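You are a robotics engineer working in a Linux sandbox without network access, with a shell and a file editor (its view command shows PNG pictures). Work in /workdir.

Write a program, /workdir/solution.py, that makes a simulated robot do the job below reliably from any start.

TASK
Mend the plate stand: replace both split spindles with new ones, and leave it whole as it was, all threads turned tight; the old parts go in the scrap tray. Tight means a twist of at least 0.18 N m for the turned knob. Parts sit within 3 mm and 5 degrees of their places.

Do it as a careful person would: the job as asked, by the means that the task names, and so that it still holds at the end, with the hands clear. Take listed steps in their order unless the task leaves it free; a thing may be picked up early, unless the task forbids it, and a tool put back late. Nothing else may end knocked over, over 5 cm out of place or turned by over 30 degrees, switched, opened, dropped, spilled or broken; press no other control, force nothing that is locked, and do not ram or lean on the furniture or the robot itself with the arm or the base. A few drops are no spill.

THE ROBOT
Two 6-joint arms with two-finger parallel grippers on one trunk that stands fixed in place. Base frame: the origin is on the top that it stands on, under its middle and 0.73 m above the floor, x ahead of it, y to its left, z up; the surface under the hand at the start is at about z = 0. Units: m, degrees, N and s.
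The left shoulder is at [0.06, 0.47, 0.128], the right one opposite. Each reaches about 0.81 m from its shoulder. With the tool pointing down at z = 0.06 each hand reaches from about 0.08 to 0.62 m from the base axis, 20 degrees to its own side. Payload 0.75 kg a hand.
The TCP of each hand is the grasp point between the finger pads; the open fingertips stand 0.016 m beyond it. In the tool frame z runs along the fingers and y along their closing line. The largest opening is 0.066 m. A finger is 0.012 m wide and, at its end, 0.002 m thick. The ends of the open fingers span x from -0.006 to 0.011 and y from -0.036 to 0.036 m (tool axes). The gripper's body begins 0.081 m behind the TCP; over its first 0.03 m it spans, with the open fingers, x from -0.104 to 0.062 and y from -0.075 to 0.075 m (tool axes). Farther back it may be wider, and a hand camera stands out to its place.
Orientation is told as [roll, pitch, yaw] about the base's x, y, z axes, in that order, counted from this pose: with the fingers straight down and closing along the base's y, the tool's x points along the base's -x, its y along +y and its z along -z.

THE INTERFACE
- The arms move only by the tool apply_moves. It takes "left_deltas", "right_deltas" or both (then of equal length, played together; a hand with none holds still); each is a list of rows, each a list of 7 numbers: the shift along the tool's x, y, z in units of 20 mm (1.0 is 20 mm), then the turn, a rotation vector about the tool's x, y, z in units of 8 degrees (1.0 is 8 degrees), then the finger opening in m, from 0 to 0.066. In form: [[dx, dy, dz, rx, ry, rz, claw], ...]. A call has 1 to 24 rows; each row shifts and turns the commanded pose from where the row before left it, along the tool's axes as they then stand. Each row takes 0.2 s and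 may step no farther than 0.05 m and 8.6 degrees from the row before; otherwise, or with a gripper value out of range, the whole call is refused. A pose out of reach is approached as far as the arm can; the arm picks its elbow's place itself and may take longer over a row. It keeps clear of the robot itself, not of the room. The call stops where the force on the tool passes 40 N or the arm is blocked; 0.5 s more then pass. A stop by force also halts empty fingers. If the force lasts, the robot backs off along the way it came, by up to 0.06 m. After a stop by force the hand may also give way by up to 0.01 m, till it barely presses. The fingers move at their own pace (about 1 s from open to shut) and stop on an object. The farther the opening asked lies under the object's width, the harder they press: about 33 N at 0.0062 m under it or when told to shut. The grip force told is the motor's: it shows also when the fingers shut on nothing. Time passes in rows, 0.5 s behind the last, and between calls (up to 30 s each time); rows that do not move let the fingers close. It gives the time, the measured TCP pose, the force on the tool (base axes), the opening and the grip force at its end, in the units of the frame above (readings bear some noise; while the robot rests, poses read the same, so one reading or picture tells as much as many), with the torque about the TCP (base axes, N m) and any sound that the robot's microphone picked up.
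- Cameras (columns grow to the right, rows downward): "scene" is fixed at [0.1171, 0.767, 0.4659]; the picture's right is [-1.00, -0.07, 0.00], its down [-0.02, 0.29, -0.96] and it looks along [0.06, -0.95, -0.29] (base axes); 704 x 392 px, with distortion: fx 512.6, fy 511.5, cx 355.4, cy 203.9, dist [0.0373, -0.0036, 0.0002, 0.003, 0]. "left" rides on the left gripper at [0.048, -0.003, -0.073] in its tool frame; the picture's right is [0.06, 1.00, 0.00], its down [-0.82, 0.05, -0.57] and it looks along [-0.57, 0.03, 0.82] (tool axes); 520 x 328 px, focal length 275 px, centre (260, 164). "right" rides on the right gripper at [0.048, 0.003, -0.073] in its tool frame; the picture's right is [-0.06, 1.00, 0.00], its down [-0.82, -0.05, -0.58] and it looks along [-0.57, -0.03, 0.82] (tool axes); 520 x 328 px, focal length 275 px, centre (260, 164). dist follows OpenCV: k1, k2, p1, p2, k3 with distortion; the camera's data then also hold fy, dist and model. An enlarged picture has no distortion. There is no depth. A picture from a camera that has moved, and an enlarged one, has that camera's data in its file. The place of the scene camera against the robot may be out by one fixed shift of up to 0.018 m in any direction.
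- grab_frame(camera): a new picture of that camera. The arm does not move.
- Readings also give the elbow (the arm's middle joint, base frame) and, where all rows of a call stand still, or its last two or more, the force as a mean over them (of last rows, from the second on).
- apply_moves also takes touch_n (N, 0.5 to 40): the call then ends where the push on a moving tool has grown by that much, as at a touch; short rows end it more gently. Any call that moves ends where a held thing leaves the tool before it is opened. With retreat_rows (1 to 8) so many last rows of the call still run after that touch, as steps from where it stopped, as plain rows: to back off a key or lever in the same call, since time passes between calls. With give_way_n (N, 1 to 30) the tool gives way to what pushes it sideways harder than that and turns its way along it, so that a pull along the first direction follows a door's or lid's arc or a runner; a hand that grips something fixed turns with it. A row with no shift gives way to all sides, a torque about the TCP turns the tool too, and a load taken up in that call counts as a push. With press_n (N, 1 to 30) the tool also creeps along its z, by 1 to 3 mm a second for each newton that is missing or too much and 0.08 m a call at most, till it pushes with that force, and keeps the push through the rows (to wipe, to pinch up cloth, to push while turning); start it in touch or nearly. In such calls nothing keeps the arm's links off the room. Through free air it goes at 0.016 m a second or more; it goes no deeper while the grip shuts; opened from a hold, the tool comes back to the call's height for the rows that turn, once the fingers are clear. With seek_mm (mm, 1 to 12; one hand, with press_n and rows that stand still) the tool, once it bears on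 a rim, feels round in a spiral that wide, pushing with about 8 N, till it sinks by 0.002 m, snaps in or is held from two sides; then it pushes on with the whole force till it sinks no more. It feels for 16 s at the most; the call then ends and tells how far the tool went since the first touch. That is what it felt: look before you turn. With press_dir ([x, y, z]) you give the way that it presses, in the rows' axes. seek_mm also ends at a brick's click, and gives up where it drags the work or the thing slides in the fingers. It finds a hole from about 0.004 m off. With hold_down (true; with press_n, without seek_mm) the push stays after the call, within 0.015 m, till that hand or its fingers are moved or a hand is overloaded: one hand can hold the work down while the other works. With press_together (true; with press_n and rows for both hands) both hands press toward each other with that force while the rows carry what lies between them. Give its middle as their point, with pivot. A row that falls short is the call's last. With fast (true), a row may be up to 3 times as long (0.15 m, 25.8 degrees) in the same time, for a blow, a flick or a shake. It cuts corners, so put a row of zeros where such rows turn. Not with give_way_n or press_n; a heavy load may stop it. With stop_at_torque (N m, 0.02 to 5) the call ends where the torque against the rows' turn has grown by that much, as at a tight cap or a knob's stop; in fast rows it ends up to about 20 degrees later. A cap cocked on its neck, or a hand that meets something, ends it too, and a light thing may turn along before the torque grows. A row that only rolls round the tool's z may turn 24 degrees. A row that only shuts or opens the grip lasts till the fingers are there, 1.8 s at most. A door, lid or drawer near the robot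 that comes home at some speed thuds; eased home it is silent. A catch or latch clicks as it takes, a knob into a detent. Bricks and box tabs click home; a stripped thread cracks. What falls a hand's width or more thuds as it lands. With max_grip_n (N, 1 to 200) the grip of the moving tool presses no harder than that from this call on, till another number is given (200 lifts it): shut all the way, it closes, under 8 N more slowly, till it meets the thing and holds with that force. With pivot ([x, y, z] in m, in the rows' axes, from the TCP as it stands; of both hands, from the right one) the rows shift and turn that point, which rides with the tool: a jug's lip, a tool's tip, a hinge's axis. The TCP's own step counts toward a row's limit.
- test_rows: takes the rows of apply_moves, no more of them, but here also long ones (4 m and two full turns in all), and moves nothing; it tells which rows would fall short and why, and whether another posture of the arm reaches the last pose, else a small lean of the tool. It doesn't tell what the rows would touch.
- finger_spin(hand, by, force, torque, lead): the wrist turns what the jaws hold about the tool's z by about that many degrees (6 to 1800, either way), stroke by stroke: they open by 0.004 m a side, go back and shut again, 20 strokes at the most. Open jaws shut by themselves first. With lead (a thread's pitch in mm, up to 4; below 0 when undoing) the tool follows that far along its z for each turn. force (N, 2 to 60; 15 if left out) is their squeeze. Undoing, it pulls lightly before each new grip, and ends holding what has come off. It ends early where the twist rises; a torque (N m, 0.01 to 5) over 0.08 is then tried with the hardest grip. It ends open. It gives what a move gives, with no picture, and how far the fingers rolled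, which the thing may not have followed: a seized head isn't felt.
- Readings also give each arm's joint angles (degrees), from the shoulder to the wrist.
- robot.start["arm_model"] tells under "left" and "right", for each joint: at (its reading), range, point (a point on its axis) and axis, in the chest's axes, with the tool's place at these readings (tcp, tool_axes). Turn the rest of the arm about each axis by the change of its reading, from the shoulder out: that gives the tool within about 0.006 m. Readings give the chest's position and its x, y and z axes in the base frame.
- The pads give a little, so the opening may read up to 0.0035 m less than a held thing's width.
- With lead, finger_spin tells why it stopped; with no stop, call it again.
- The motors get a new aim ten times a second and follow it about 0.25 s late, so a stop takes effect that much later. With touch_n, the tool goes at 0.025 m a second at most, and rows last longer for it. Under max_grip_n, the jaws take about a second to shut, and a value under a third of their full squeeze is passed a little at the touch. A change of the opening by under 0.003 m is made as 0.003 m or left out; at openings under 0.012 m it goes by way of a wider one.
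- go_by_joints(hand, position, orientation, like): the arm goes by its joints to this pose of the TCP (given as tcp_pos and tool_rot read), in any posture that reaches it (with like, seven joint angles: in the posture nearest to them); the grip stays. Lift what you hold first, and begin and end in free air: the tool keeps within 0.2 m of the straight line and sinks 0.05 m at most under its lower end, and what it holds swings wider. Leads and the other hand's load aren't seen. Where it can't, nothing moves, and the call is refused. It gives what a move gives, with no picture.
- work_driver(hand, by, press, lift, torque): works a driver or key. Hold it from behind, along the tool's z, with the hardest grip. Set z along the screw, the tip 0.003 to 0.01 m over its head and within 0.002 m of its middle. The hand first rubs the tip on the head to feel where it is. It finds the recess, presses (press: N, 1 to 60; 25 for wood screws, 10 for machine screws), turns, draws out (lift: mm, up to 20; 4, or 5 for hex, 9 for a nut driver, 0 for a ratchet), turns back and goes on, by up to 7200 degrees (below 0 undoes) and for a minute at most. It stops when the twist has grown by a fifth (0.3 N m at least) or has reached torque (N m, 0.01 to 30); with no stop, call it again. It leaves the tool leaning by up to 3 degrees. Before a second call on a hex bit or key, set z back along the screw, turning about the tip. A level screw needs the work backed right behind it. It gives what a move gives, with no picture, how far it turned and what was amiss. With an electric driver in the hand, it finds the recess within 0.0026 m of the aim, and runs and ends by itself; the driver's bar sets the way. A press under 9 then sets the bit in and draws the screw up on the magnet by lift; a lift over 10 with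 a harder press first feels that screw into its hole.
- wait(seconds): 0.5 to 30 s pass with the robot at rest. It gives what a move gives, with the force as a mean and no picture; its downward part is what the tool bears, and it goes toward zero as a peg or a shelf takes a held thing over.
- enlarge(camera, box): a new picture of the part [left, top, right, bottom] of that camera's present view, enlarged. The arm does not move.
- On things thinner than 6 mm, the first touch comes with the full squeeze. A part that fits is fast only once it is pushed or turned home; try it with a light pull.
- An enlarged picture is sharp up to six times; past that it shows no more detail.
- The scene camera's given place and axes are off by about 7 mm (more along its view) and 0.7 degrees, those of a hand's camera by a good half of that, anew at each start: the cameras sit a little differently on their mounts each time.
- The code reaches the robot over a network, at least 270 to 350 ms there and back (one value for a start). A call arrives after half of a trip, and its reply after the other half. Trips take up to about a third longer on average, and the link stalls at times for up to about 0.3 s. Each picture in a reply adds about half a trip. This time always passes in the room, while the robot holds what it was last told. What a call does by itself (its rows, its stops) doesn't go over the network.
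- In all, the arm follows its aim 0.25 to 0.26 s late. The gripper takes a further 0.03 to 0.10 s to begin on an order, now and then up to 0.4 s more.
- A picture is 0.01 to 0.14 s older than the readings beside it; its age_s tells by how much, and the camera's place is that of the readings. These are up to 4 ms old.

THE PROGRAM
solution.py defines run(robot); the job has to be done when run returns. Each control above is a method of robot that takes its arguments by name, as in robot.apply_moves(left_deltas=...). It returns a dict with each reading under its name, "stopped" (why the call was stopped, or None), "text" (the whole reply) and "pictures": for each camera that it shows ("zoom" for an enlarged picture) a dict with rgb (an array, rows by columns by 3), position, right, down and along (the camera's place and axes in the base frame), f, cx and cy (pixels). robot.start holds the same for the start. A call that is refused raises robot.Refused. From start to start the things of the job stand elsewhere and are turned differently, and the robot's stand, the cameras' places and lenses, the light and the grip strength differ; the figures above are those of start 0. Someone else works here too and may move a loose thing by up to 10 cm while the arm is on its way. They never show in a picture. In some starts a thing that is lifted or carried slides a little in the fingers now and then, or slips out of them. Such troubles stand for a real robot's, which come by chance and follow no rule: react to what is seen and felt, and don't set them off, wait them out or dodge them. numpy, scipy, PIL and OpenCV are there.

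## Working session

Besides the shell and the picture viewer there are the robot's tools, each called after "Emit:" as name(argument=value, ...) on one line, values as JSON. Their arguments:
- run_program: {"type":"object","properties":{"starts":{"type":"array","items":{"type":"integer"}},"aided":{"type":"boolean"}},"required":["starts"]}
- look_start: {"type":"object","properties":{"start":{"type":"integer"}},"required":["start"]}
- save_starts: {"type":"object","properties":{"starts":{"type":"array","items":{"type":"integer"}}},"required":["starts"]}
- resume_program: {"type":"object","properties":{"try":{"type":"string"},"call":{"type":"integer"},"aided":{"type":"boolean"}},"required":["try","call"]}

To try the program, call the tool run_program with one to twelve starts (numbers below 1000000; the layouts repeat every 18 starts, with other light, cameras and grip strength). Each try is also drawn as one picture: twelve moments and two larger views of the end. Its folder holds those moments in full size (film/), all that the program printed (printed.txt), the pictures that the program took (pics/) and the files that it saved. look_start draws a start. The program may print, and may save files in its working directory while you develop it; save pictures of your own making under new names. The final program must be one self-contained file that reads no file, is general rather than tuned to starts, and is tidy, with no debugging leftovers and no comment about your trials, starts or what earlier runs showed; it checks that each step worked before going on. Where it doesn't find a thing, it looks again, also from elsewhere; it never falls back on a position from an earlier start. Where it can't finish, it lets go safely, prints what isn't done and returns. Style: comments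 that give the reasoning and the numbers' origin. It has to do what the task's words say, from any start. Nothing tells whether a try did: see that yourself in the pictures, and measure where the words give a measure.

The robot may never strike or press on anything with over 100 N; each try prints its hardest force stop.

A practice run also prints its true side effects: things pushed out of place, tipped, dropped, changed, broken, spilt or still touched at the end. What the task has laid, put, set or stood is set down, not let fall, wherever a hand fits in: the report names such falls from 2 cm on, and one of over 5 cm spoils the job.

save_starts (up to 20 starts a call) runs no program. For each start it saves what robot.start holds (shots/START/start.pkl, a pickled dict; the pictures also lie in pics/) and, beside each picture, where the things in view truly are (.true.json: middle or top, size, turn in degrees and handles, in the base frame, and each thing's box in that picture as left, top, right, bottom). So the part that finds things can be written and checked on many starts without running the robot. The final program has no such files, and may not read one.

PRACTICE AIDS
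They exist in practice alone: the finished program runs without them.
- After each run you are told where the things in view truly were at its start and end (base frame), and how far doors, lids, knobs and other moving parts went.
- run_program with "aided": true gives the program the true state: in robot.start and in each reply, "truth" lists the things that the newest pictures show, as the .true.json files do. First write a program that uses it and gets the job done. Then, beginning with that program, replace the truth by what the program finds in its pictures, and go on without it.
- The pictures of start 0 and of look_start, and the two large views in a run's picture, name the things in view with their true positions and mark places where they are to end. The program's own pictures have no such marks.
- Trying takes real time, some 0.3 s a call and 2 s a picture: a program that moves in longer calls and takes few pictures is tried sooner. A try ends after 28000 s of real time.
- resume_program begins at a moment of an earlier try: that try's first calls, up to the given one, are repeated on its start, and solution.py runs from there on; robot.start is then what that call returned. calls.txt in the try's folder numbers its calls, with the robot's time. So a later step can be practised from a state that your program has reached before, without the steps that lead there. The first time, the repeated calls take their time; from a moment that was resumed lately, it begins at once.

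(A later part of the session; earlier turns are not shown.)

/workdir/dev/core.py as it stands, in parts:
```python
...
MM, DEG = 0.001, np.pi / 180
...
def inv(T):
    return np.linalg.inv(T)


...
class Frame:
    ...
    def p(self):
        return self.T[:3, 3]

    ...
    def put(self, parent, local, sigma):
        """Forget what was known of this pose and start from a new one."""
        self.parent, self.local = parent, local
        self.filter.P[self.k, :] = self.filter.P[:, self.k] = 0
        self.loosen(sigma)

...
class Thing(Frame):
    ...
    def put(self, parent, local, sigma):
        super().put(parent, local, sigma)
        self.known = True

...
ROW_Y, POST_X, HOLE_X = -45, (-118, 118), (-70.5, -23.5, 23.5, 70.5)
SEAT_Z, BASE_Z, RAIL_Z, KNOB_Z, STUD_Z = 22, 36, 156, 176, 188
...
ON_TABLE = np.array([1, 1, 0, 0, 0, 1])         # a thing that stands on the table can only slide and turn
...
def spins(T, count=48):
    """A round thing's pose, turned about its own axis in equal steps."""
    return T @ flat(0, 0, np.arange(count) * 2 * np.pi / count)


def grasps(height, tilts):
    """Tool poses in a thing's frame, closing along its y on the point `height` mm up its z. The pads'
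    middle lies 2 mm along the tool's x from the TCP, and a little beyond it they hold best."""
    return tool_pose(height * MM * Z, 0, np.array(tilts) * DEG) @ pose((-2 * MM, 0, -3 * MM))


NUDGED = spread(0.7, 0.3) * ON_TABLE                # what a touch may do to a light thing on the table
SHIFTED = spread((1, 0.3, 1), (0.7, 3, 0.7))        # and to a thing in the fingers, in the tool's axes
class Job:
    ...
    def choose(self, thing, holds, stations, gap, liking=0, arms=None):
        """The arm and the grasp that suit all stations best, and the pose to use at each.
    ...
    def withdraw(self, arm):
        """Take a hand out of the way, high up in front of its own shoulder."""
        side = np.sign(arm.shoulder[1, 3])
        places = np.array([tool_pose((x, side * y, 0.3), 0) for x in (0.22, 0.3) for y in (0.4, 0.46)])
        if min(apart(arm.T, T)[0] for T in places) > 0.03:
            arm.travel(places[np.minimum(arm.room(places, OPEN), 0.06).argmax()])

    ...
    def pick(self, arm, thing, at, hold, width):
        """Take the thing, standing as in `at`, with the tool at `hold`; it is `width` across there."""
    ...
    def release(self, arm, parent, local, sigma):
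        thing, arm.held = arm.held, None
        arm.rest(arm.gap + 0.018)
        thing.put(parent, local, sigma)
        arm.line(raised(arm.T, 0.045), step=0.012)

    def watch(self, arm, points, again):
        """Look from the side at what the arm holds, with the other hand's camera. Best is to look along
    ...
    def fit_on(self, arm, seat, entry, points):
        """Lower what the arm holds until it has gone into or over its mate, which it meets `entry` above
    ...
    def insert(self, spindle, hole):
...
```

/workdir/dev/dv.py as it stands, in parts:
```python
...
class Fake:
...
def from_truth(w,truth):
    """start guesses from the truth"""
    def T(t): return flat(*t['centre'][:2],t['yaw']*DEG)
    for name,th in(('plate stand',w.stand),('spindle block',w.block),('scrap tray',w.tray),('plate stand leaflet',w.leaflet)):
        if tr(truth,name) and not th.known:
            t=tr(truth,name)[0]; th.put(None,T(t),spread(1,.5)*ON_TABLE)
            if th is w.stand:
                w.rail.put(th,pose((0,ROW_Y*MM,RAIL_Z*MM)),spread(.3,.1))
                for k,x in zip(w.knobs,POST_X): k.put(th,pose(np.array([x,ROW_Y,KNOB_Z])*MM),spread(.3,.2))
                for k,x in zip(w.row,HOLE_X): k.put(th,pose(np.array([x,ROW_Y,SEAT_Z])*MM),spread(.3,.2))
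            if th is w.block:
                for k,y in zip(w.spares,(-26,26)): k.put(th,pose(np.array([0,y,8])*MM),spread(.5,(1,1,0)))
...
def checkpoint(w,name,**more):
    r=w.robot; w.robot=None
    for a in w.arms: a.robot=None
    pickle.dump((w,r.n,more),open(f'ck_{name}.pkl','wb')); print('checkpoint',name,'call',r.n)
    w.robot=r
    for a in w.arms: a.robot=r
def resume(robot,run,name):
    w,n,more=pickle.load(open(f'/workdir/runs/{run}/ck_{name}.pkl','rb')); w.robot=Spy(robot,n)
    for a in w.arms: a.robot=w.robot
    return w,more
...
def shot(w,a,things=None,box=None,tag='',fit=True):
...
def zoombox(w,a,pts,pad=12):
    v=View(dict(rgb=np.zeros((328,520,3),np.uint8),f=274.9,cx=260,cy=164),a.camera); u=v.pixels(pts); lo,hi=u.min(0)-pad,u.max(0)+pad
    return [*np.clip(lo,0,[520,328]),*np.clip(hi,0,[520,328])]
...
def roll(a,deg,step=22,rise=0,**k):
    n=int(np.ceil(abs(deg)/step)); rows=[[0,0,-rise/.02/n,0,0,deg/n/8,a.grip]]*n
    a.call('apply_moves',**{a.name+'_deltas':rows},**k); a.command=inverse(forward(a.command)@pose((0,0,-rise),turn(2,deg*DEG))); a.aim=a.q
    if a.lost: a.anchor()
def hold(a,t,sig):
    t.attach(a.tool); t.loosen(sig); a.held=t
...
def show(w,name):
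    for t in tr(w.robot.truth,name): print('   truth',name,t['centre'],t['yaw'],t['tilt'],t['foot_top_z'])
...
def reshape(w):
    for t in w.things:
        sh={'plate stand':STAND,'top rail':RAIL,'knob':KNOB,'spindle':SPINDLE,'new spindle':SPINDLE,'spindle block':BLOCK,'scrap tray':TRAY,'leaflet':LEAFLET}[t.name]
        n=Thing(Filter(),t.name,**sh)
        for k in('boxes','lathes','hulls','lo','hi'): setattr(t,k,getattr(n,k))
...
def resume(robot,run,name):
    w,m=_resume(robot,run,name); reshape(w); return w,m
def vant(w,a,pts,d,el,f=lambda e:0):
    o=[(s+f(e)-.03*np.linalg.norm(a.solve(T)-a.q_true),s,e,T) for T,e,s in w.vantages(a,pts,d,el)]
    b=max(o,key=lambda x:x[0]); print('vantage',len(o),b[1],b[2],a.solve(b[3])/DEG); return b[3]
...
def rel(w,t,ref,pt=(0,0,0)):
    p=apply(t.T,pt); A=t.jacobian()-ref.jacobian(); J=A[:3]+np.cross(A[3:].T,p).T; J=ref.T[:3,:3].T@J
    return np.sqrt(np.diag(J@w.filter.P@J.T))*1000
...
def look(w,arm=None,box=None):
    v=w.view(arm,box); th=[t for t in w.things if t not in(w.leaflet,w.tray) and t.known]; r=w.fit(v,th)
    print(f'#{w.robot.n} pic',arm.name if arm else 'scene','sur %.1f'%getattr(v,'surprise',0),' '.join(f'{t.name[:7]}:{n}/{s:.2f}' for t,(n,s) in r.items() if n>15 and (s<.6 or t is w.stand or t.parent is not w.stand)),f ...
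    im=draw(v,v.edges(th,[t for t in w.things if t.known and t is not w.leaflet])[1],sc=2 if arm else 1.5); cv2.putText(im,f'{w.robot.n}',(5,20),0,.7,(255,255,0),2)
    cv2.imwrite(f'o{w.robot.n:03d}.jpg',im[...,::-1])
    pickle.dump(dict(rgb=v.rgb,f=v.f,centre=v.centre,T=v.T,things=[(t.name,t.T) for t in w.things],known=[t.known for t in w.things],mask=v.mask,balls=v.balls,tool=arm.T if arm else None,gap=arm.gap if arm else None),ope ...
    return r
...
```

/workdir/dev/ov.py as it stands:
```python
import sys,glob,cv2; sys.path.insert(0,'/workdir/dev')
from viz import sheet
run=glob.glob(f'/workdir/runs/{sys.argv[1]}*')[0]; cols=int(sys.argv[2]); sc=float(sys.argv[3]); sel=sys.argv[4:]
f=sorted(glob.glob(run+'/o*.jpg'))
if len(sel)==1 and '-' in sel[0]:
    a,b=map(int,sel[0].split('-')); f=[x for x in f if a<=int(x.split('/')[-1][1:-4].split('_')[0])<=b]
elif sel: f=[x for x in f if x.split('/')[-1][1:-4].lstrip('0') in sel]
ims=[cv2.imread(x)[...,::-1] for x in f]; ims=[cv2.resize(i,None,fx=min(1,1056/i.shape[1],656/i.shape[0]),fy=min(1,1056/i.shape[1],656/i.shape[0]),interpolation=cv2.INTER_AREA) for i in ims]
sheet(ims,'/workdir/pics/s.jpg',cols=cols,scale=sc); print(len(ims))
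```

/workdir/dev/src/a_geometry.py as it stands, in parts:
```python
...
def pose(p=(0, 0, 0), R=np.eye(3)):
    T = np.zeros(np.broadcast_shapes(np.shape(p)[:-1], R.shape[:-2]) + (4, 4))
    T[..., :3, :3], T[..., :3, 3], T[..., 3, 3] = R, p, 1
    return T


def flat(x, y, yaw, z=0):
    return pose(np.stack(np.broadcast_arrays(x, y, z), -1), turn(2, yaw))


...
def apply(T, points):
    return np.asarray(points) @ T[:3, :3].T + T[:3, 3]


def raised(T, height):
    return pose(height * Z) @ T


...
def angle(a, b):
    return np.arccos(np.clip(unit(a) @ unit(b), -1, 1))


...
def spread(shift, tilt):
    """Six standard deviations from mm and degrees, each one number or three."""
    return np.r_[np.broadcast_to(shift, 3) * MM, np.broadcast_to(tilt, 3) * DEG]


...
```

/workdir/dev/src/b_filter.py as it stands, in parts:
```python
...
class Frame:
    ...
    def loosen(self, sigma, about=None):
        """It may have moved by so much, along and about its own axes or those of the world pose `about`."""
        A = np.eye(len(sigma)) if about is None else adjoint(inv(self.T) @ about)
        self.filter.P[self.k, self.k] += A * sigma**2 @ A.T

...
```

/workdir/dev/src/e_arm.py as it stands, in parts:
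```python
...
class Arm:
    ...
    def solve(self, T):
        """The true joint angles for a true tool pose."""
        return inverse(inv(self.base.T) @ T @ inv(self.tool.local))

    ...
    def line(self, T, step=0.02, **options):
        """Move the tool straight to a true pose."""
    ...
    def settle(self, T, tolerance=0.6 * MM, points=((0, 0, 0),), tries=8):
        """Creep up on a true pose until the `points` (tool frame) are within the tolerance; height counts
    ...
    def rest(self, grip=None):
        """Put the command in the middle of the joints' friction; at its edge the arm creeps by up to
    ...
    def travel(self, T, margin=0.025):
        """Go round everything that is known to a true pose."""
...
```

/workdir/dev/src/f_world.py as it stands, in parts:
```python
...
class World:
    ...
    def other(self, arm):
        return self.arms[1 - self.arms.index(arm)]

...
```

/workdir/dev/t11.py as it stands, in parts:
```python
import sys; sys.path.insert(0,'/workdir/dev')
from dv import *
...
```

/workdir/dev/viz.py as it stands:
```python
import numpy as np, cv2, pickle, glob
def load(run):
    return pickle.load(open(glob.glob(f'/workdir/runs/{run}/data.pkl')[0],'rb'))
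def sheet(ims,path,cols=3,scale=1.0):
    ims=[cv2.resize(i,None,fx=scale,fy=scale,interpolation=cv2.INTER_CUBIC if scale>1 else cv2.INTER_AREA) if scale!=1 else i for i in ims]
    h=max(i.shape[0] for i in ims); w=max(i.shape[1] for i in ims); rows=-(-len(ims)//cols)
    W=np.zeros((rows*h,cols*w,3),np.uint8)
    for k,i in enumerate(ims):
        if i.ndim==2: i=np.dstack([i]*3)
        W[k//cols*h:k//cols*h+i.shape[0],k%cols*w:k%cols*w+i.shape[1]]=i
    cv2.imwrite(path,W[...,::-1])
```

```bash
cd /workdir; cat > solution.py <<'EOF'
import sys; sys.path.insert(0,'/workdir/dev')
from dv import *
def run(robot):
    w,_=resume(robot,'032_start0','j'); L,R=w.arms; j=Job(w); r=w.rail
    seat=pose(np.array([0,ROW_Y,RAIL_Z])*MM); tilts=np.arange(-30,31,5)
    two=flat(0,0,np.array([0,np.pi]))
    arm,hold,(at,goal)=j.choose(r,grasps(17,tilts),[r.T@two,w.stand.T@seat@two],0.042,-abs(tilts)*.1*MM)
    print(arm.name,np.degrees(angle(hold[:3,2],-Z)),arm.solve(at@hold)/DEG,arm.solve(goal@hold)/DEG)
    seat=inv(w.stand.T)@goal@inv(at)@r.T
    o=w.other(arm); j.withdraw(o)
    P=apply(r.T,[[.11,-.013,.02],[.13,.013,.02]])
    arm.travel(vant(w,arm,P,(.14,.18),(75,90))); w.look(arm); shot(w,arm,box=zoombox(w,arm,P,pad=20),fit=False,tag='hole')
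    j.pick(arm,r,at,hold,.026); print(arm.gap)
    arm.line(raised(arm.T,.03),step=.01); w.look(arm); show(w,'top rail')
    arm.travel(raised(w.stand.T@seat,.055)@inv(r.local)); w.look(arm)
    checkpoint(w,'k',arm=w.arms.index(arm),seat=seat)
    pts=np.array([[-.118,0,0],[.118,0,0]])
    j.watching=[]; arm.line(raised(w.stand.T@seat,.038)@inv(r.local)); r.loosen(SHIFTED,arm.T)
    j.watch(arm,apply(w.stand.T@seat,np.r_[pts+.032*Z,pts+.045*Z,pts+.01*Z]),False)
    print(rel(w,r,w.stand,pts[0]),rel(w,r,w.stand,pts[1]))
    off=lambda:((apply(inv(w.stand.T@seat)@r.T,pts)-pts)*1000).ravel()
    over=lambda h:raised(w.stand.T@seat,h)@inv(r.local)
    print(off()); show(w,'top rail'); print(arm.settle(over(.0345),.0006,apply(r.local,pts)),off())
    w.robot.loud=True
    for h in(31,27,22):
        arm.line(over(h*MM),step=.002,touching=True); print(h,off())
    r.loosen(SHIFTED,arm.T); w.stand.loosen(NUDGED); w.look(o); w.look(arm); print(off()); show(w,'top rail'); show(w,'plate stand')
    checkpoint(w,'l',arm=w.arms.index(arm),seat=seat)
EOF
```

```text
(no output)
```

Emit:
resume_program(try="032_start0", call=310, aided=true)

```text
start 0: the program ran to its end; ended at 700 s after 41 calls; force stops 0; side effects: plates rail is still touched; picture: runs/033_start0/film.png
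truly, at the start (base frame, m): plate stand middle [0.367, -0.047, 0.094], turned -90.0 degrees; top rail middle [0.322, -0.047, 0.166], turned -90.0 degrees; spindle middle [0.107, 0.15, 0.082], turned -118.0 degrees; spindle middle [0.322, -0.024, 0.096], turned -90.0 degrees; spindle middle [0.153, 0.126, 0.082], turned -18.0 degrees; spindle middle [0.322, -0.118, 0.096], turned -90.0 degrees; turned knob middle [0.322, 0.071, 0.193], turned -90.0 degrees; turned knob middle [0.322, -0.165, 0.193], turned -90.0 degrees; split spindle middle [0.322, 0.023, 0.096], turned -90.0 degrees; split spindle middle [0.322, -0.071, 0.096], turned -90.0 degrees; scrap tray top [0.26, -0.255, 0.004], turned -90.0 degrees; spindle block middle [0.13, 0.138, 0.011], turned -118.0 degrees; scrap tray middle [0.26, -0.255, 0.015], turned -90.0 degrees; plate stand leaflet middle [0.577, 0.017, 0.133], turned -93.0 degrees
truly, at the end (base frame, m): plate stand middle [0.369, -0.051, 0.094], turned -92.0 degrees; top rail middle [0.324, -0.051, 0.189], turned -92.0 degrees; spindle middle [0.326, 0.02, 0.096], turned -7.0 degrees; spindle middle [0.325, -0.027, 0.096], turned -92.0 degrees; spindle middle [0.323, -0.074, 0.096], turned 130.0 degrees; spindle middle [0.322, -0.12, 0.096], turned -92.0 degrees; turned knob middle [0.241, 0.246, 0.017], turned 12.0 degrees; split spindle middle [0.26, -0.269, 0.011], turned -87.0 degrees; scrap tray top [0.263, -0.256, 0.004], turned -90.0 degrees; scrap tray middle [0.263, -0.256, 0.015], turned -90.0 degrees; plate stand leaflet middle [0.577, 0.017, 0.133], turned -93.0 degrees; spindle block middle [0.13, 0.139, 0.011], turned -118.0 degrees
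left 25.00000000024577 [ -68.88   27.56   97.34  -17.78   33.31 -144.81] [ -57.55   31.78   58.58  -15.05   69.54 -143.26]
vantage 60 1.0 [ 0.21 -0.13  0.2 ] [ -72.85   36.55   62.08   -7.71   59.39 -157.74]
#317 pic left sur 1.8 plate s:130/0.82 top rai:111/0.87
#322 pic left sur 2.1 plate s:44/0.86 top rai:132/0.86
#325 pic left sur 1.3 plate s:22/0.87 top rai:133/0.87
0.0252
#330 pic left sur 0.9 plate s:23/0.87 top rai:99/0.86
   truth top rail [0.211, -0.029, 0.04] -91.0 0 [0.029, 0.05]
#333 pic left sur 1.3 plate s:160/0.77 top rai:100/0.87
checkpoint k call 333
#339 pic right sur 4.2 plate s:126/0.81 top rai:199/0.82 spindle:40/0.81
#340 pic left sur 0.8 plate s:164/0.78 top rai:100/0.86
[0.21 0.5  0.31] [0.21 0.44 0.26]
[ 0.98  1.36 41.37  0.98  0.7  41.46]
   truth top rail [0.326, -0.051, 0.207] -92.0 0 [0.197, 0.217]
0.00048798368488744417 [ 0.24 -0.14 33.62  0.24  0.23 33.94]
   #346 694.3 apply_moves left  [0.3271, -0.041, 0.2086] [4.8, 24.8, 93.6] F [8.7, -15.0, 4.6] [0.21, 0.1, 0.09] gap 0.0252 32.9  
31 [ 0.52  0.7  31.96  0.52  0.51 32.59]
   #347 695.8 apply_moves left  [0.3264, -0.041, 0.2051] [4.9, 24.7, 93.8] F [9.2, -11.7, 3.7] [0.06, 0.12, -0.02] gap 0.0252 33.2  
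27 [ 0.45 -0.29 28.57  0.45  0.05 28.88]
   #348 697.5 apply_moves left  [0.3264, -0.0408, 0.1986] [4.9, 24.5, 93.8] F [9.8, -13.2, 3.8] [0.14, 0.02, 0.03] gap 0.0252 32.9  
22 [ 0.09 -0.22 22.41  0.09 -0.06 21.89]
   #349 698.5 apply_moves left  [0.3262, -0.0412, 0.1988] [4.9, 24.6, 93.6] F [-0.3, 1.0, -2.5] [-0.09, -0.03, 0.0] gap 0.0252 33.2  
#350 pic right sur 1.7 plate s:109/0.83 top rai:186/0.82 spindle:39/0.84
#351 pic left sur 1.6 plate s:176/0.82 top rai:99/0.86
[ 0.42  0.02 23.73  0.4  -0.87 21.41]
   truth top rail [0.324, -0.051, 0.189] -92.0 1 [0.177, 0.2]
   truth plate stand [0.369, -0.051, 0.094] -92.0 0 [0.0, 0.188]
checkpoint l call 351
```

```bash
cd /workdir; python3 dev/ov.py 033 2 0.75 318 333 339 340 350 351
```

```text
6
```

View /workdir/pics/s.jpg

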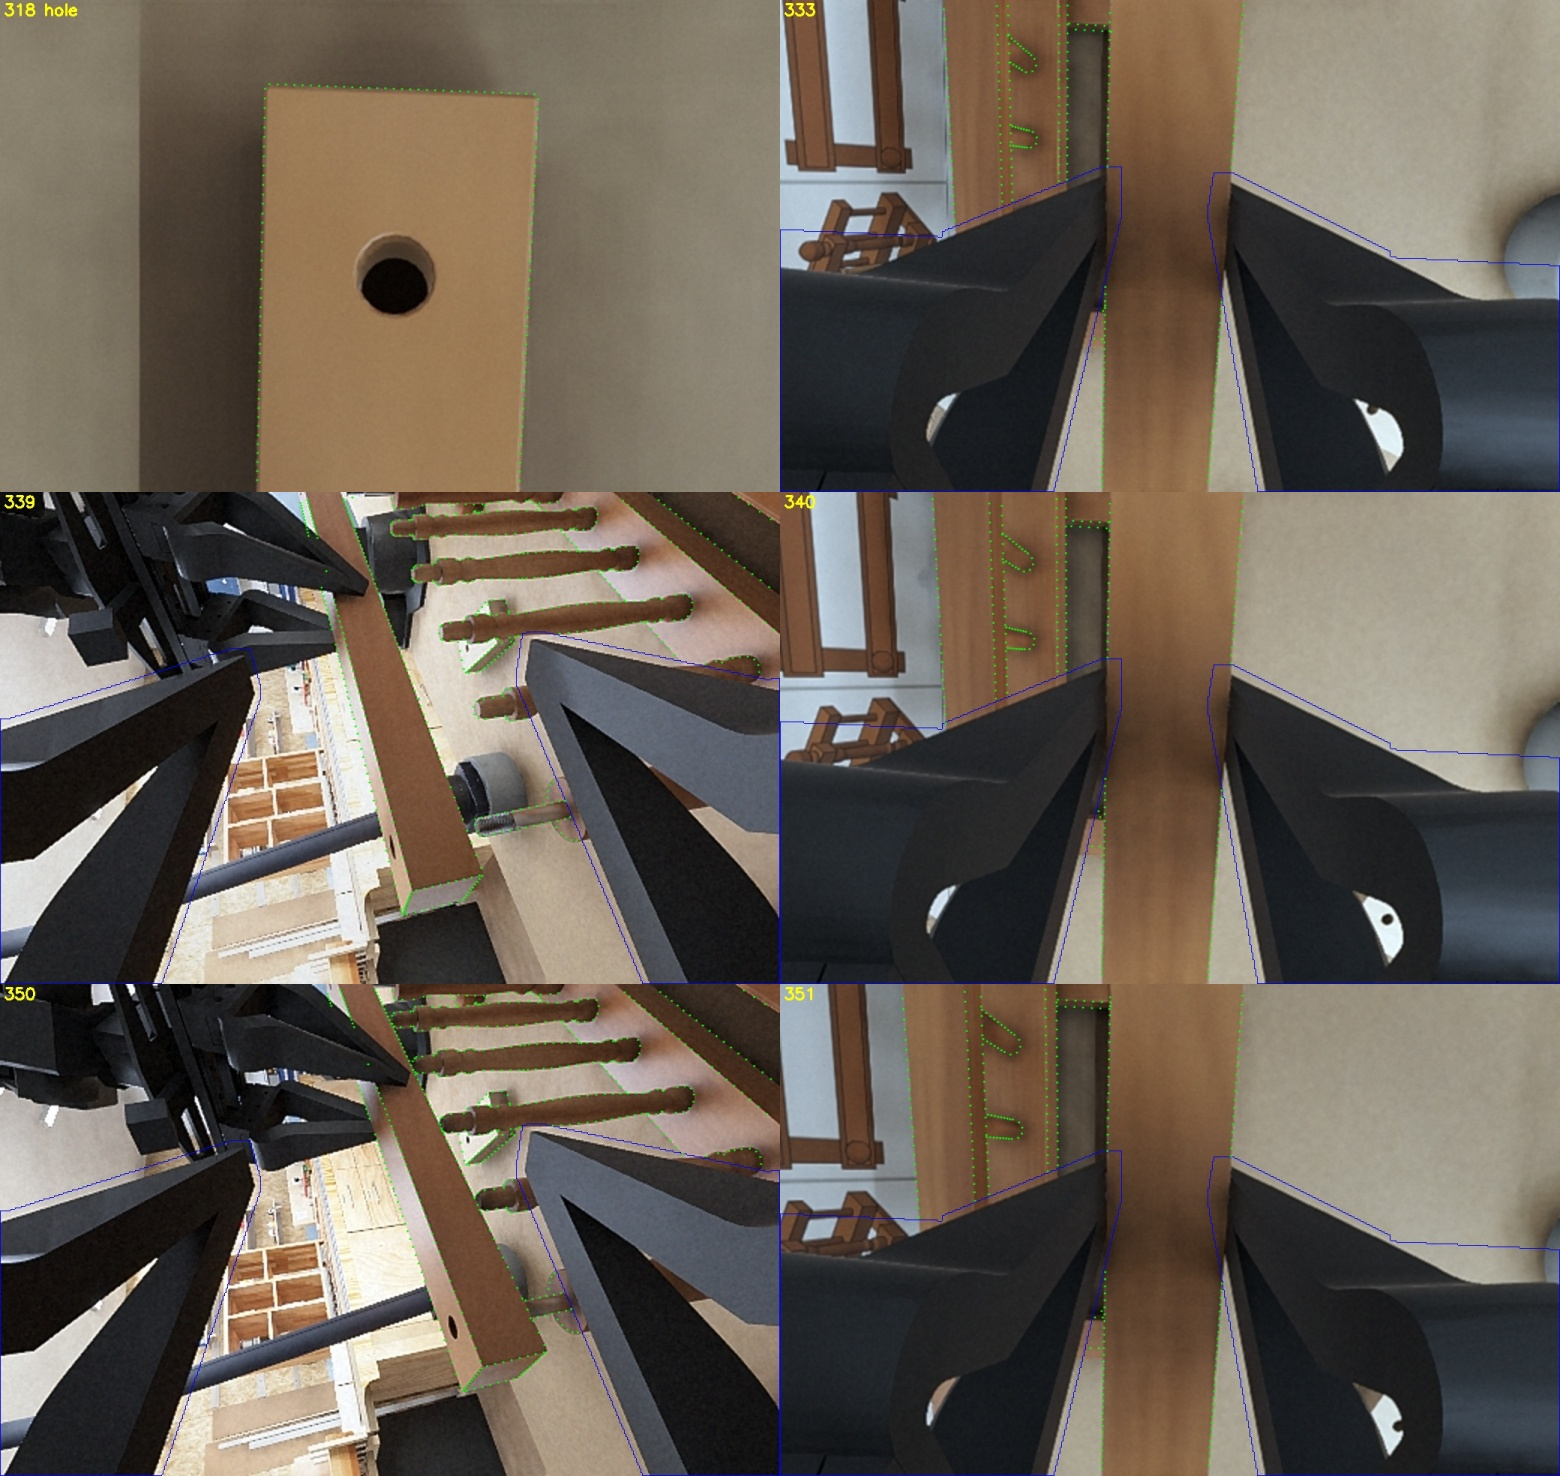

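```bash
cd /workdir; cat > solution.py <<'EOF'
import sys; sys.path.insert(0,'/workdir/dev')
from dv import *
def run(robot):
    w,m=resume(robot,'033_start0','l'); L,R=w.arms; j=Job(w); r=w.rail; arm=w.arms[m['arm']]; seat=m['seat']; o=w.other(arm)
    pts=np.array([[-.118,0,0],[.118,0,0]])
    off=lambda:((apply(inv(w.stand.T@seat)@r.T,pts)-pts)*1000).ravel()
    over=lambda h:raised(w.stand.T@seat,h)@inv(r.local)
    w.robot.loud=True
    for h in(17,12,6,0,-2):
        arm.line(over(h*MM),step=.002,touching=True); print(h,off())
    r.loosen(SHIFTED,arm.T); w.stand.loosen(NUDGED); w.look(o); w.look(arm); print(off()); show(w,'top rail'); show(w,'plate stand')
    w.robot.loud=False
    j.release(arm,w.stand,seat,spread(.4,.2)); w.look(o); show(w,'top rail')
    checkpoint(w,'m')
    k=w.knobs[0]; k.put(None,flat(*k.p[:2],0),spread(4,0)*ON_TABLE)
    seat=pose(np.array([POST_X[0],ROW_Y,KNOB_Z])*MM)
    arm,hold,(at,goal)=j.choose(k,grasps(24,[0]),[spins(k.T),spins(w.stand.T@seat)],0.045)
    print(arm.name,arm.solve(at@hold)/DEG,arm.solve(goal@hold)/DEG,hold)
    j.pick(arm,k,at,hold@pose((.002,0,0))@pose((-.002,0,0)),.029); print(arm.gap,k.local)
    arm.line(raised(arm.T,.03),step=.01); w.look(arm); print(k.local); show(w,'turned knob')
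    checkpoint(w,'n')
EOF
```

```text
(no output)
```

Emit:
resume_program(try="033_start0", call=351, aided=true)

```text
start 0: the program ran to its end; ended at 759 s after 33 calls; force stops 0; side effects: plates knob0 is still touched; picture: runs/034_start0/film.png
truly, at the start (base frame, m): plate stand middle [0.367, -0.047, 0.094], turned -90.0 degrees; top rail middle [0.322, -0.047, 0.166], turned -90.0 degrees; spindle middle [0.107, 0.15, 0.082], turned -118.0 degrees; spindle middle [0.322, -0.024, 0.096], turned -90.0 degrees; spindle middle [0.153, 0.126, 0.082], turned -18.0 degrees; spindle middle [0.322, -0.118, 0.096], turned -90.0 degrees; turned knob middle [0.322, 0.071, 0.193], turned -90.0 degrees; turned knob middle [0.322, -0.165, 0.193], turned -90.0 degrees; split spindle middle [0.322, 0.023, 0.096], turned -90.0 degrees; split spindle middle [0.322, -0.071, 0.096], turned -90.0 degrees; scrap tray top [0.26, -0.255, 0.004], turned -90.0 degrees; spindle block middle [0.13, 0.138, 0.011], turned -118.0 degrees; scrap tray middle [0.26, -0.255, 0.015], turned -90.0 degrees; plate stand leaflet middle [0.577, 0.017, 0.133], turned -93.0 degrees
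truly, at the end (base frame, m): plate stand middle [0.369, -0.051, 0.094], turned -92.0 degrees; top rail middle [0.325, -0.049, 0.166], turned -91.0 degrees; spindle middle [0.326, 0.02, 0.096], turned -7.0 degrees; spindle middle [0.322, -0.121, 0.096], turned -92.0 degrees; turned knob middle [0.241, 0.246, 0.048], turned 12.0 degrees; turned knob middle [0.139, -0.252, 0.017], turned 126.0 degrees; split spindle middle [0.26, -0.269, 0.011], turned -87.0 degrees; split spindle middle [0.272, -0.24, 0.011], turned 91.0 degrees; scrap tray top [0.263, -0.256, 0.004], turned -90.0 degrees; spindle block middle [0.13, 0.139, 0.011], turned -118.0 degrees; scrap tray middle [0.263, -0.256, 0.015], turned -90.0 degrees; plate stand leaflet middle [0.577, 0.017, 0.133], turned -93.0 degrees
   #352 701.6 apply_moves left  [0.3265, -0.0413, 0.1955] [5.0, 25.5, 93.9] F [8.2, -12.7, 5.2] [0.36, 0.0, 0.03] gap 0.0252 33.0  
17 [ 0.63 -0.1  18.35  0.62 -0.28 19.93]
   #353 703.3 apply_moves left  [0.3264, -0.0412, 0.1917] [4.9, 25.5, 93.8] F [5.4, -3.7, 9.0] [0.28, 0.07, 0.05] gap 0.0252 33.1  
12 [ 0.46 -0.02 14.51  0.45 -0.57 16.1 ]
   #354 705.4 apply_moves left  [0.3269, -0.0413, 0.1902] [4.8, 25.9, 93.9] F [-0.7, 1.9, 7.2] [0.23, -0.05, 0.04] gap 0.0252 32.7  
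6 [ 0.61  0.28 12.16  0.59  0.15 15.42]
   #355 707.6 apply_moves left  [0.3267, -0.0414, 0.1864] [4.8, 26.0, 94.0] F [0.7, 0.1, 10.6] [0.31, 0.07, -0.08] gap 0.0252 32.6  
0 [ 0.69 -0.07  8.08  0.66  0.04 11.82]
   #356 709.7 apply_moves left  [0.3268, -0.0414, 0.1863] [4.8, 26.3, 94.0] F [-3.8, 6.0, 8.6] [-0.02, -0.06, 0.05] gap 0.0252 33.0  
-2 [ 0.76  0.05  7.35  0.7   0.08 12.32]
   #357 710.8 apply_moves left  [0.3268, -0.0414, 0.1864] [4.8, 26.3, 94.1] F [-1.8, 2.7, -2.7] [-0.12, -0.04, 0.0] gap 0.0252 32.8  
#358 pic right sur 2.5 plate s:99/0.84 top rai:145/0.83 spindle:23/0.78
#359 pic left sur 0.8 plate s:179/0.81 top rai:93/0.86
[-0.08 -0.11 20.43 -0.84  0.25  1.49]
   truth top rail [0.325, -0.051, 0.177] -92.0 5 [0.156, 0.198]
   truth plate stand [0.369, -0.051, 0.094] -92.0 0 [0.0, 0.188]
#363 pic right sur 2.5 plate s:94/0.84 spindle:16/0.81
   truth top rail [0.325, -0.049, 0.166] -91.0 0 [0.156, 0.176]
checkpoint m call 363
left [-50.12   0.96 131.47  -0.17  47.53 122.3 ] [ -55.38   25.33   59.52   -0.29   95.16 -143.88] [[-1.    0.    0.    0.  ]
 [ 0.    1.    0.    0.  ]
 [ 0.    0.   -1.    0.03]
 [ 0.    0.    0.    1.  ]]
#372 pic left sur 1.2 knob:52/0.81 spindle:33/0.73
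#375 pic left sur 0.6 knob:69/0.82 spindle:34/0.77
0.0274 [[ 0.99  0.13 -0.    0.  ]
 [ 0.13 -0.99  0.   -0.  ]
 [-0.   -0.   -1.    0.03]
 [ 0.    0.    0.    1.  ]]
#384 pic left sur 0.9 knob:59/0.81 spindle:16/0.85
[[ 0.99  0.13 -0.02  0.  ]
 [ 0.13 -0.99 -0.    0.  ]
 [-0.02  0.   -1.    0.03]
 [ 0.    0.    0.    1.  ]]
   truth turned knob [0.241, 0.246, 0.048] 12.0 0 [0.031, 0.065]
   truth turned knob [0.139, -0.252, 0.017] 126.0 0 [0.0, 0.034]
checkpoint n call 384
```

```bash
cd /workdir; cat > solution.py <<'EOF'
import sys; sys.path.insert(0,'/workdir/dev')
from dv import *
def run(robot):
    w,m=resume(robot,'034_start0','n'); L,R=w.arms; j=Job(w); k=w.knobs[0]; arm=L; o=R
    seat=pose(np.array([POST_X[0],ROW_Y,KNOB_Z])*MM)
    S=spins(w.stand.T@seat); q=arm.solve(S@inv(k.local)); i=np.nanargmin(abs(q[:,5]+140*DEG)); seat=inv(w.stand.T)@S[i]; print(q[i]/DEG)
    arm.travel(raised(w.stand.T@seat,.04)@inv(k.local)); w.look(arm)
    j.fit_on(arm,seat,.012,np.array([[0,0,0],[0,0,0],[0,0,0],[0,0,.03]]))
    w.look(o); print((inv(w.stand.T@seat)@k.T)[:3,3]*1000); show(w,'turned knob')
    checkpoint(w,'o',seat=seat)
    w.robot.loud=True
    arm.line(raised(arm.T,-.002),touching=True); 
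    for i in range(13):
        arm.roll(270*DEG,stop_at_torque=.25); print(arm.q/DEG,(arm.command-arm.q)/DEG); print([t for t in w.robot.truth if t['name']=='turned knob'][:1])
        w.robot.loud=False
        arm.rest(.04); q=arm.q.copy(); arm.roll(-140*DEG-q[5]); arm.rest(); w.look(o); show(w,'turned knob'); arm.line(raised(arm.T,-.0007)); arm.rest(.02)
        w.robot.loud=True
        if q[5]<100*DEG: break
    checkpoint(w,'p',seat=seat)
EOF
```

```text
(no output)
```

Emit:
resume_program(try="034_start0", call=384, aided=true)

```text
start 0: the program ran to its end; ended at 903 s after 74 calls; force stops 0; side effects: plates knob0 is still touched; picture: runs/035_start0/film.png
truly, at the start (base frame, m): plate stand middle [0.367, -0.047, 0.094], turned -90.0 degrees; top rail middle [0.322, -0.047, 0.166], turned -90.0 degrees; spindle middle [0.107, 0.15, 0.082], turned -118.0 degrees; spindle middle [0.322, -0.024, 0.096], turned -90.0 degrees; spindle middle [0.153, 0.126, 0.082], turned -18.0 degrees; spindle middle [0.322, -0.118, 0.096], turned -90.0 degrees; turned knob middle [0.322, 0.071, 0.193], turned -90.0 degrees; turned knob middle [0.322, -0.165, 0.193], turned -90.0 degrees; split spindle middle [0.322, 0.023, 0.096], turned -90.0 degrees; split spindle middle [0.322, -0.071, 0.096], turned -90.0 degrees; scrap tray top [0.26, -0.255, 0.004], turned -90.0 degrees; spindle block middle [0.13, 0.138, 0.011], turned -118.0 degrees; scrap tray middle [0.26, -0.255, 0.015], turned -90.0 degrees; plate stand leaflet middle [0.577, 0.017, 0.133], turned -93.0 degrees
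truly, at the end (base frame, m): plate stand middle [0.375, -0.042, 0.094], turned -89.0 degrees; top rail middle [0.33, -0.043, 0.166], turned -89.0 degrees; spindle middle [0.328, 0.027, 0.096], turned -5.0 degrees; spindle middle [0.329, -0.02, 0.096], turned -89.0 degrees; spindle middle [0.33, -0.067, 0.096], turned 136.0 degrees; spindle middle [0.331, -0.114, 0.096], turned -89.0 degrees; turned knob middle [0.327, 0.075, 0.193], turned -119.0 degrees; split spindle middle [0.26, -0.269, 0.011], turned -87.0 degrees; scrap tray top [0.263, -0.256, 0.004], turned -90.0 degrees; plate stand leaflet middle [0.577, 0.017, 0.133], turned -93.0 degrees; spindle block middle [0.13, 0.139, 0.011], turned -118.0 degrees; scrap tray middle [0.263, -0.256, 0.015], turned -90.0 degrees
 0.196] 133.0 0 [0.179, 0.213]
   #435 858.2 apply_moves left {'stop_at_torque': 0.25} [0.3261, 0.082, 0.2025] [-1.2, -3.2, 175.6] F [1.3, -2.2, 0.2] [0.08, 0.02, 0.07] gap 0.0266 32.2  
[-54.83  25.21  59.44  -1.72  98.31 129.39] [-0.05 -1.16 -0.76 -0.23  0.11  0.96]
[{'name': 'turned knob', 'centre': [0.326, 0.076, 0.195], 'size': [0.029, 0.029, 0.034], 'yaw': -140.0, 'tilt': 0, 'foot_top_z': [0.178, 0.212]}]
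#438 pic right sur 2.8 plate s:234/0.58 top rai:189/0.52 knob:25/0.58 spindle:29/0.53 new spi:53/0.50
   truth turned knob [0.326, 0.076, 0.195] -141.0 0 [0.178, 0.212]
   #441 870.4 apply_moves left {'stop_at_torque': 0.25} [0.326, 0.0826, 0.2008] [-1.5, -3.1, 175.4] F [-0.4, 0.3, 0.1] [-0.24, -0.04, 0.08] gap 0.0266 32.3  
[-54.92  25.19  59.8   -1.44  98.14 129.56] [ 0.1  -1.16 -0.74 -0.09 -0.05  0.72]
[{'name': 'turned knob', 'centre': [0.327, 0.076, 0.195], 'size': [0.029, 0.029, 0.034], 'yaw': -53.0, 'tilt': 0, 'foot_top_z': [0.178, 0.212]}]
#444 pic right sur 3.0 plate s:234/0.56 top rai:189/0.54 knob:19/0.66 spindle:29/0.57 new spi:53/0.45
   truth turned knob [0.327, 0.076, 0.194] -53.0 0 [0.177, 0.211]
   #447 882.7 apply_moves left {'stop_at_torque': 0.25} [0.326, 0.083, 0.2009] [-1.7, -2.9, 175.6] F [-0.8, 2.1, 0.1] [-0.18, -0.16, 0.12] gap 0.0266 32.3  
[-55.    25.13  59.88  -1.17  98.15 129.3 ] [ 0.04 -1.23 -0.59 -0.23 -0.01  0.83]
[{'name': 'turned knob', 'centre': [0.327, 0.077, 0.194], 'size': [0.029, 0.029, 0.034], 'yaw': 37.0, 'tilt': 0, 'foot_top_z': [0.177, 0.211]}]
#450 pic right sur 2.1 plate s:231/0.61 top rai:189/0.58 knob:19/0.66 spindle:28/0.56 new spi:53/0.50
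   truth turned knob [0.327, 0.077, 0.194] 37.0 0 [0.177, 0.211]
   #453 894.3 apply_moves left {'stop_at_torque': 0.25} [0.3254, 0.0876, 0.201] [-2.4, 3.5, -77.5] F [-2.8, 4.3, 0.8] [-0.09, -0.16, -0.31] gap 0.0257 29.8 stopped in row 9 (left hand): the torque grew by the amount asked; the commanded pose is now the measured one ['stopped in row 9 (left hand): the torque grew by the amount asked; the commanded pose is now the measured one']
[-54.86  24.96  60.16  -0.88  99.03  22.46] [ 0.   -1.24 -0.64  0.    0.   -0.  ]
[{'name': 'turned knob', 'centre': [0.327, 0.075, 0.193], 'size': [0.029, 0.029, 0.034], 'yaw': -119.0, 'tilt': 0, 'foot_top_z': [0.176, 0.21]}]
#456 pic right sur 2.3 plate s:232/0.53 top rai:189/0.60 knob:20/0.63 spindle:28/0.49 new spi:53/0.46 new spi:16/0.48
   truth turned knob [0.327, 0.074, 0.193] -119.0 0 [0.176, 0.21]
checkpoint p call 458
```

```bash
cd /workdir; grep -v "^\[{" runs/035_start0/printed.txt | cut -c1-220 | head -60; cat runs/035_start0/calls.txt | tail -8 | cut -c1-200; python3 dev/ov.py 035 3 0.5
```

```text
[ -55.68   25.79   58.92    0.46   95.83 -136.62]
#388 pic left sur 1.9 plate s:138/0.81 knob:59/0.80 spindle:55/0.82
#393 pic right sur 3.4 plate s:257/0.79
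#394 pic left sur 1.6 plate s:133/0.80 knob:60/0.81 spindle:59/0.82
   land 0 [-0.32  0.15 14.38] [-0.1  -0.31 12.27] [  7.3 -11.7   4.6]
   down [-0.58  0.51  7.12] [  8.1 -12.2   4.6]
#403 pic right sur 1.2 plate s:246/0.79 knob:16/0.81
[-0.2  -0.25  7.16]
   truth turned knob [0.327, 0.068, 0.199] -95.0 0 [0.182, 0.216]
checkpoint o call 403
   #404 793.6 apply_moves left  [0.3273, 0.077, 0.2086] [3.2, -0.2, 85.7] F [8.8, -11.2, 5.2] [0.16, 0.24, -0.13] gap 0.0274 33.1  
   #405 796.9 apply_moves left {'stop_at_torque': 0.25} [0.3271, 0.08, 0.2079] [-0.6, -3.3, 176.8] F [2.7, -1.4, 1.1] [-0.26, -0.08, 0.1] gap 0.0274 33.3  
[-54.66  25.52  57.89  -2.23  99.1  128.25] [-0.14 -1.53 -0.39 -0.14 -0.52  0.97]
#408 pic right sur 6.0 plate s:243/0.63 knob:18/0.82 spindle:33/0.49 new spi:53/0.45 new spi:20/0.59
   truth turned knob [0.331, 0.077, 0.199] -2.0 0 [0.182, 0.216]
   #411 809.1 apply_moves left {'stop_at_torque': 0.25} [0.3275, 0.0793, 0.2077] [-0.3, -3.3, 176.1] F [1.3, -3.0, 0.0] [-0.04, 0.12, 0.08] gap 0.0264 31.1  
[-54.61  25.54  57.9   -2.39  98.87 128.98] [-0.11 -1.26 -0.58  0.1   0.14  0.88]
#414 pic right sur 5.5 plate s:238/0.56 top rai:192/0.41 knob:21/0.47 spindle:32/0.52 new spi:53/0.50
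   truth turned knob [0.323, 0.075, 0.198] 89.0 0 [0.181, 0.215]
   #417 821.6 apply_moves left {'stop_at_torque': 0.25} [0.3266, 0.0799, 0.2063] [-0.4, -3.5, 175.3] F [-0.9, 2.3, -0.9] [0.0, 0.0, 0.1] gap 0.0266 32.2  
[-54.63  25.45  58.32  -2.45  98.78 129.76] [-0.04 -1.2  -0.65  0.09 -0.03  0.25]
#420 pic right sur 8.8 plate s:241/0.67 knob:20/0.53 spindle:30/0.47 new spi:53/0.51
   truth turned knob [0.325, 0.079, 0.197] -169.0 0 [0.18, 0.214]
   #423 834.0 apply_moves left {'stop_at_torque': 0.25} [0.3271, 0.0794, 0.2058] [-0.3, -3.3, 175.6] F [-0.5, -1.6, 0.4] [-0.25, -0.12, 0.11] gap 0.0238 17.1  
[-54.65  25.42  58.46  -2.37  98.45 129.46] [-0.07 -1.24 -0.57 -0.12  0.15  0.79]
#426 pic right sur 3.2 plate s:239/0.56 top rai:190/0.55 knob:21/0.82 new spi:18/0.59
   truth turned knob [0.32, 0.067, 0.197] 43.0 0 [0.18, 0.214]
   #429 846.3 apply_moves left {'stop_at_torque': 0.25} [0.3252, 0.0815, 0.2035] [-1.2, -3.5, 176.0] F [-1.6, 3.6, 0.2] [-0.15, 0.04, 0.1] gap 0.0271 32.4  
[-54.85  25.36  59.01  -1.98  98.76 128.94] [-0.05 -1.14 -0.71 -0.46 -0.54  1.06]
#432 pic right sur 5.2 plate s:238/0.57 top rai:190/0.56 knob:24/0.55 spindle:29/0.59 new spi:53/0.41
   truth turned knob [0.329, 0.075, 0.196] 133.0 0 [0.179, 0.213]
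   #435 858.2 apply_moves left {'stop_at_torque': 0.25} [0.3261, 0.082, 0.2025] [-1.2, -3.2, 175.6] F [1.3, -2.2, 0.2] [0.08, 0.02, 0.07] gap 0.0266 32.2  
[-54.83  25.21  59.44  -1.72  98.31 129.39] [-0.05 -1.16 -0.76 -0.23  0.11  0.96]
#438 pic right sur 2.8 plate s:234/0.58 top rai:189/0.52 knob:25/0.58 spindle:29/0.53 new spi:53/0.50
   truth turned knob [0.326, 0.076, 0.195] -141.0 0 [0.178, 0.212]
   #441 870.4 apply_moves left {'stop_at_torque': 0.25} [0.326, 0.0826, 0.2008] [-1.5, -3.1, 175.4] F [-0.4, 0.3, 0.1] [-0.24, -0.04, 0.08] gap 0.0266 32.3  
[-54.92  25.19  59.8   -1.44  98.14 129.56] [ 0.1  -1.16 -0.74 -0.09 -0.05  0.72]
#444 pic right sur 3.0 plate s:234/0.56 top rai:189/0.54 knob:19/0.66 spindle:29/0.57 new spi:53/0.45
   truth turned knob [0.327, 0.076, 0.194] -53.0 0 [0.177, 0.211]
   #447 882.7 apply_moves left {'stop_at_torque': 0.25} [0.326, 0.083, 0.2009] [-1.7, -2.9, 175.6] F [-0.8, 2.1, 0.1] [-0.18, -0.16, 0.12] gap 0.0266 32.3  
[-55.    25.13  59.88  -1.17  98.15 129.3 ] [ 0.04 -1.23 -0.59 -0.23 -0.01  0.83]
#450 pic right sur 2.1 plate s:231/0.61 top rai:189/0.58 knob:19/0.66 spindle:28/0.56 new spi:53/0.50
   truth turned knob [0.327, 0.077, 0.194] 37.0 0 [0.177, 0.211]
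   #453 894.3 apply_moves left {'stop_at_torque': 0.25} [0.3254, 0.0876, 0.201] [-2.4, 3.5, -77.5] F [-2.8, 4.3, 0.8] [-0.09, -0.16, -0.31] gap 0.0257 29.8 stopped in row 9 (left hand): the torque grew by the amount aske
[-54.86  24.96  60.16  -0.88  99.03  22.46] [ 0.   -1.24 -0.64  0.    0.   -0.  ]
#456 pic right sur 2.3 plate s:232/0.53 top rai:189/0.60 knob:20/0.63 spindle:28/0.49 new spi:53/0.46 new spi:16/0.48
   truth turned knob [0.327, 0.074, 0.193] -119.0 0 [0.176, 0.21]
checkpoint p call 458
451 889.4 s apply_moves
452 891.6 s apply_moves
453 894.3 s apply_moves
454 895.8 s apply_moves
455 898.4 s apply_moves
456 898.8 s grab_frame
457 900.4 s apply_moves
458 902.4 s apply_moves
13
```

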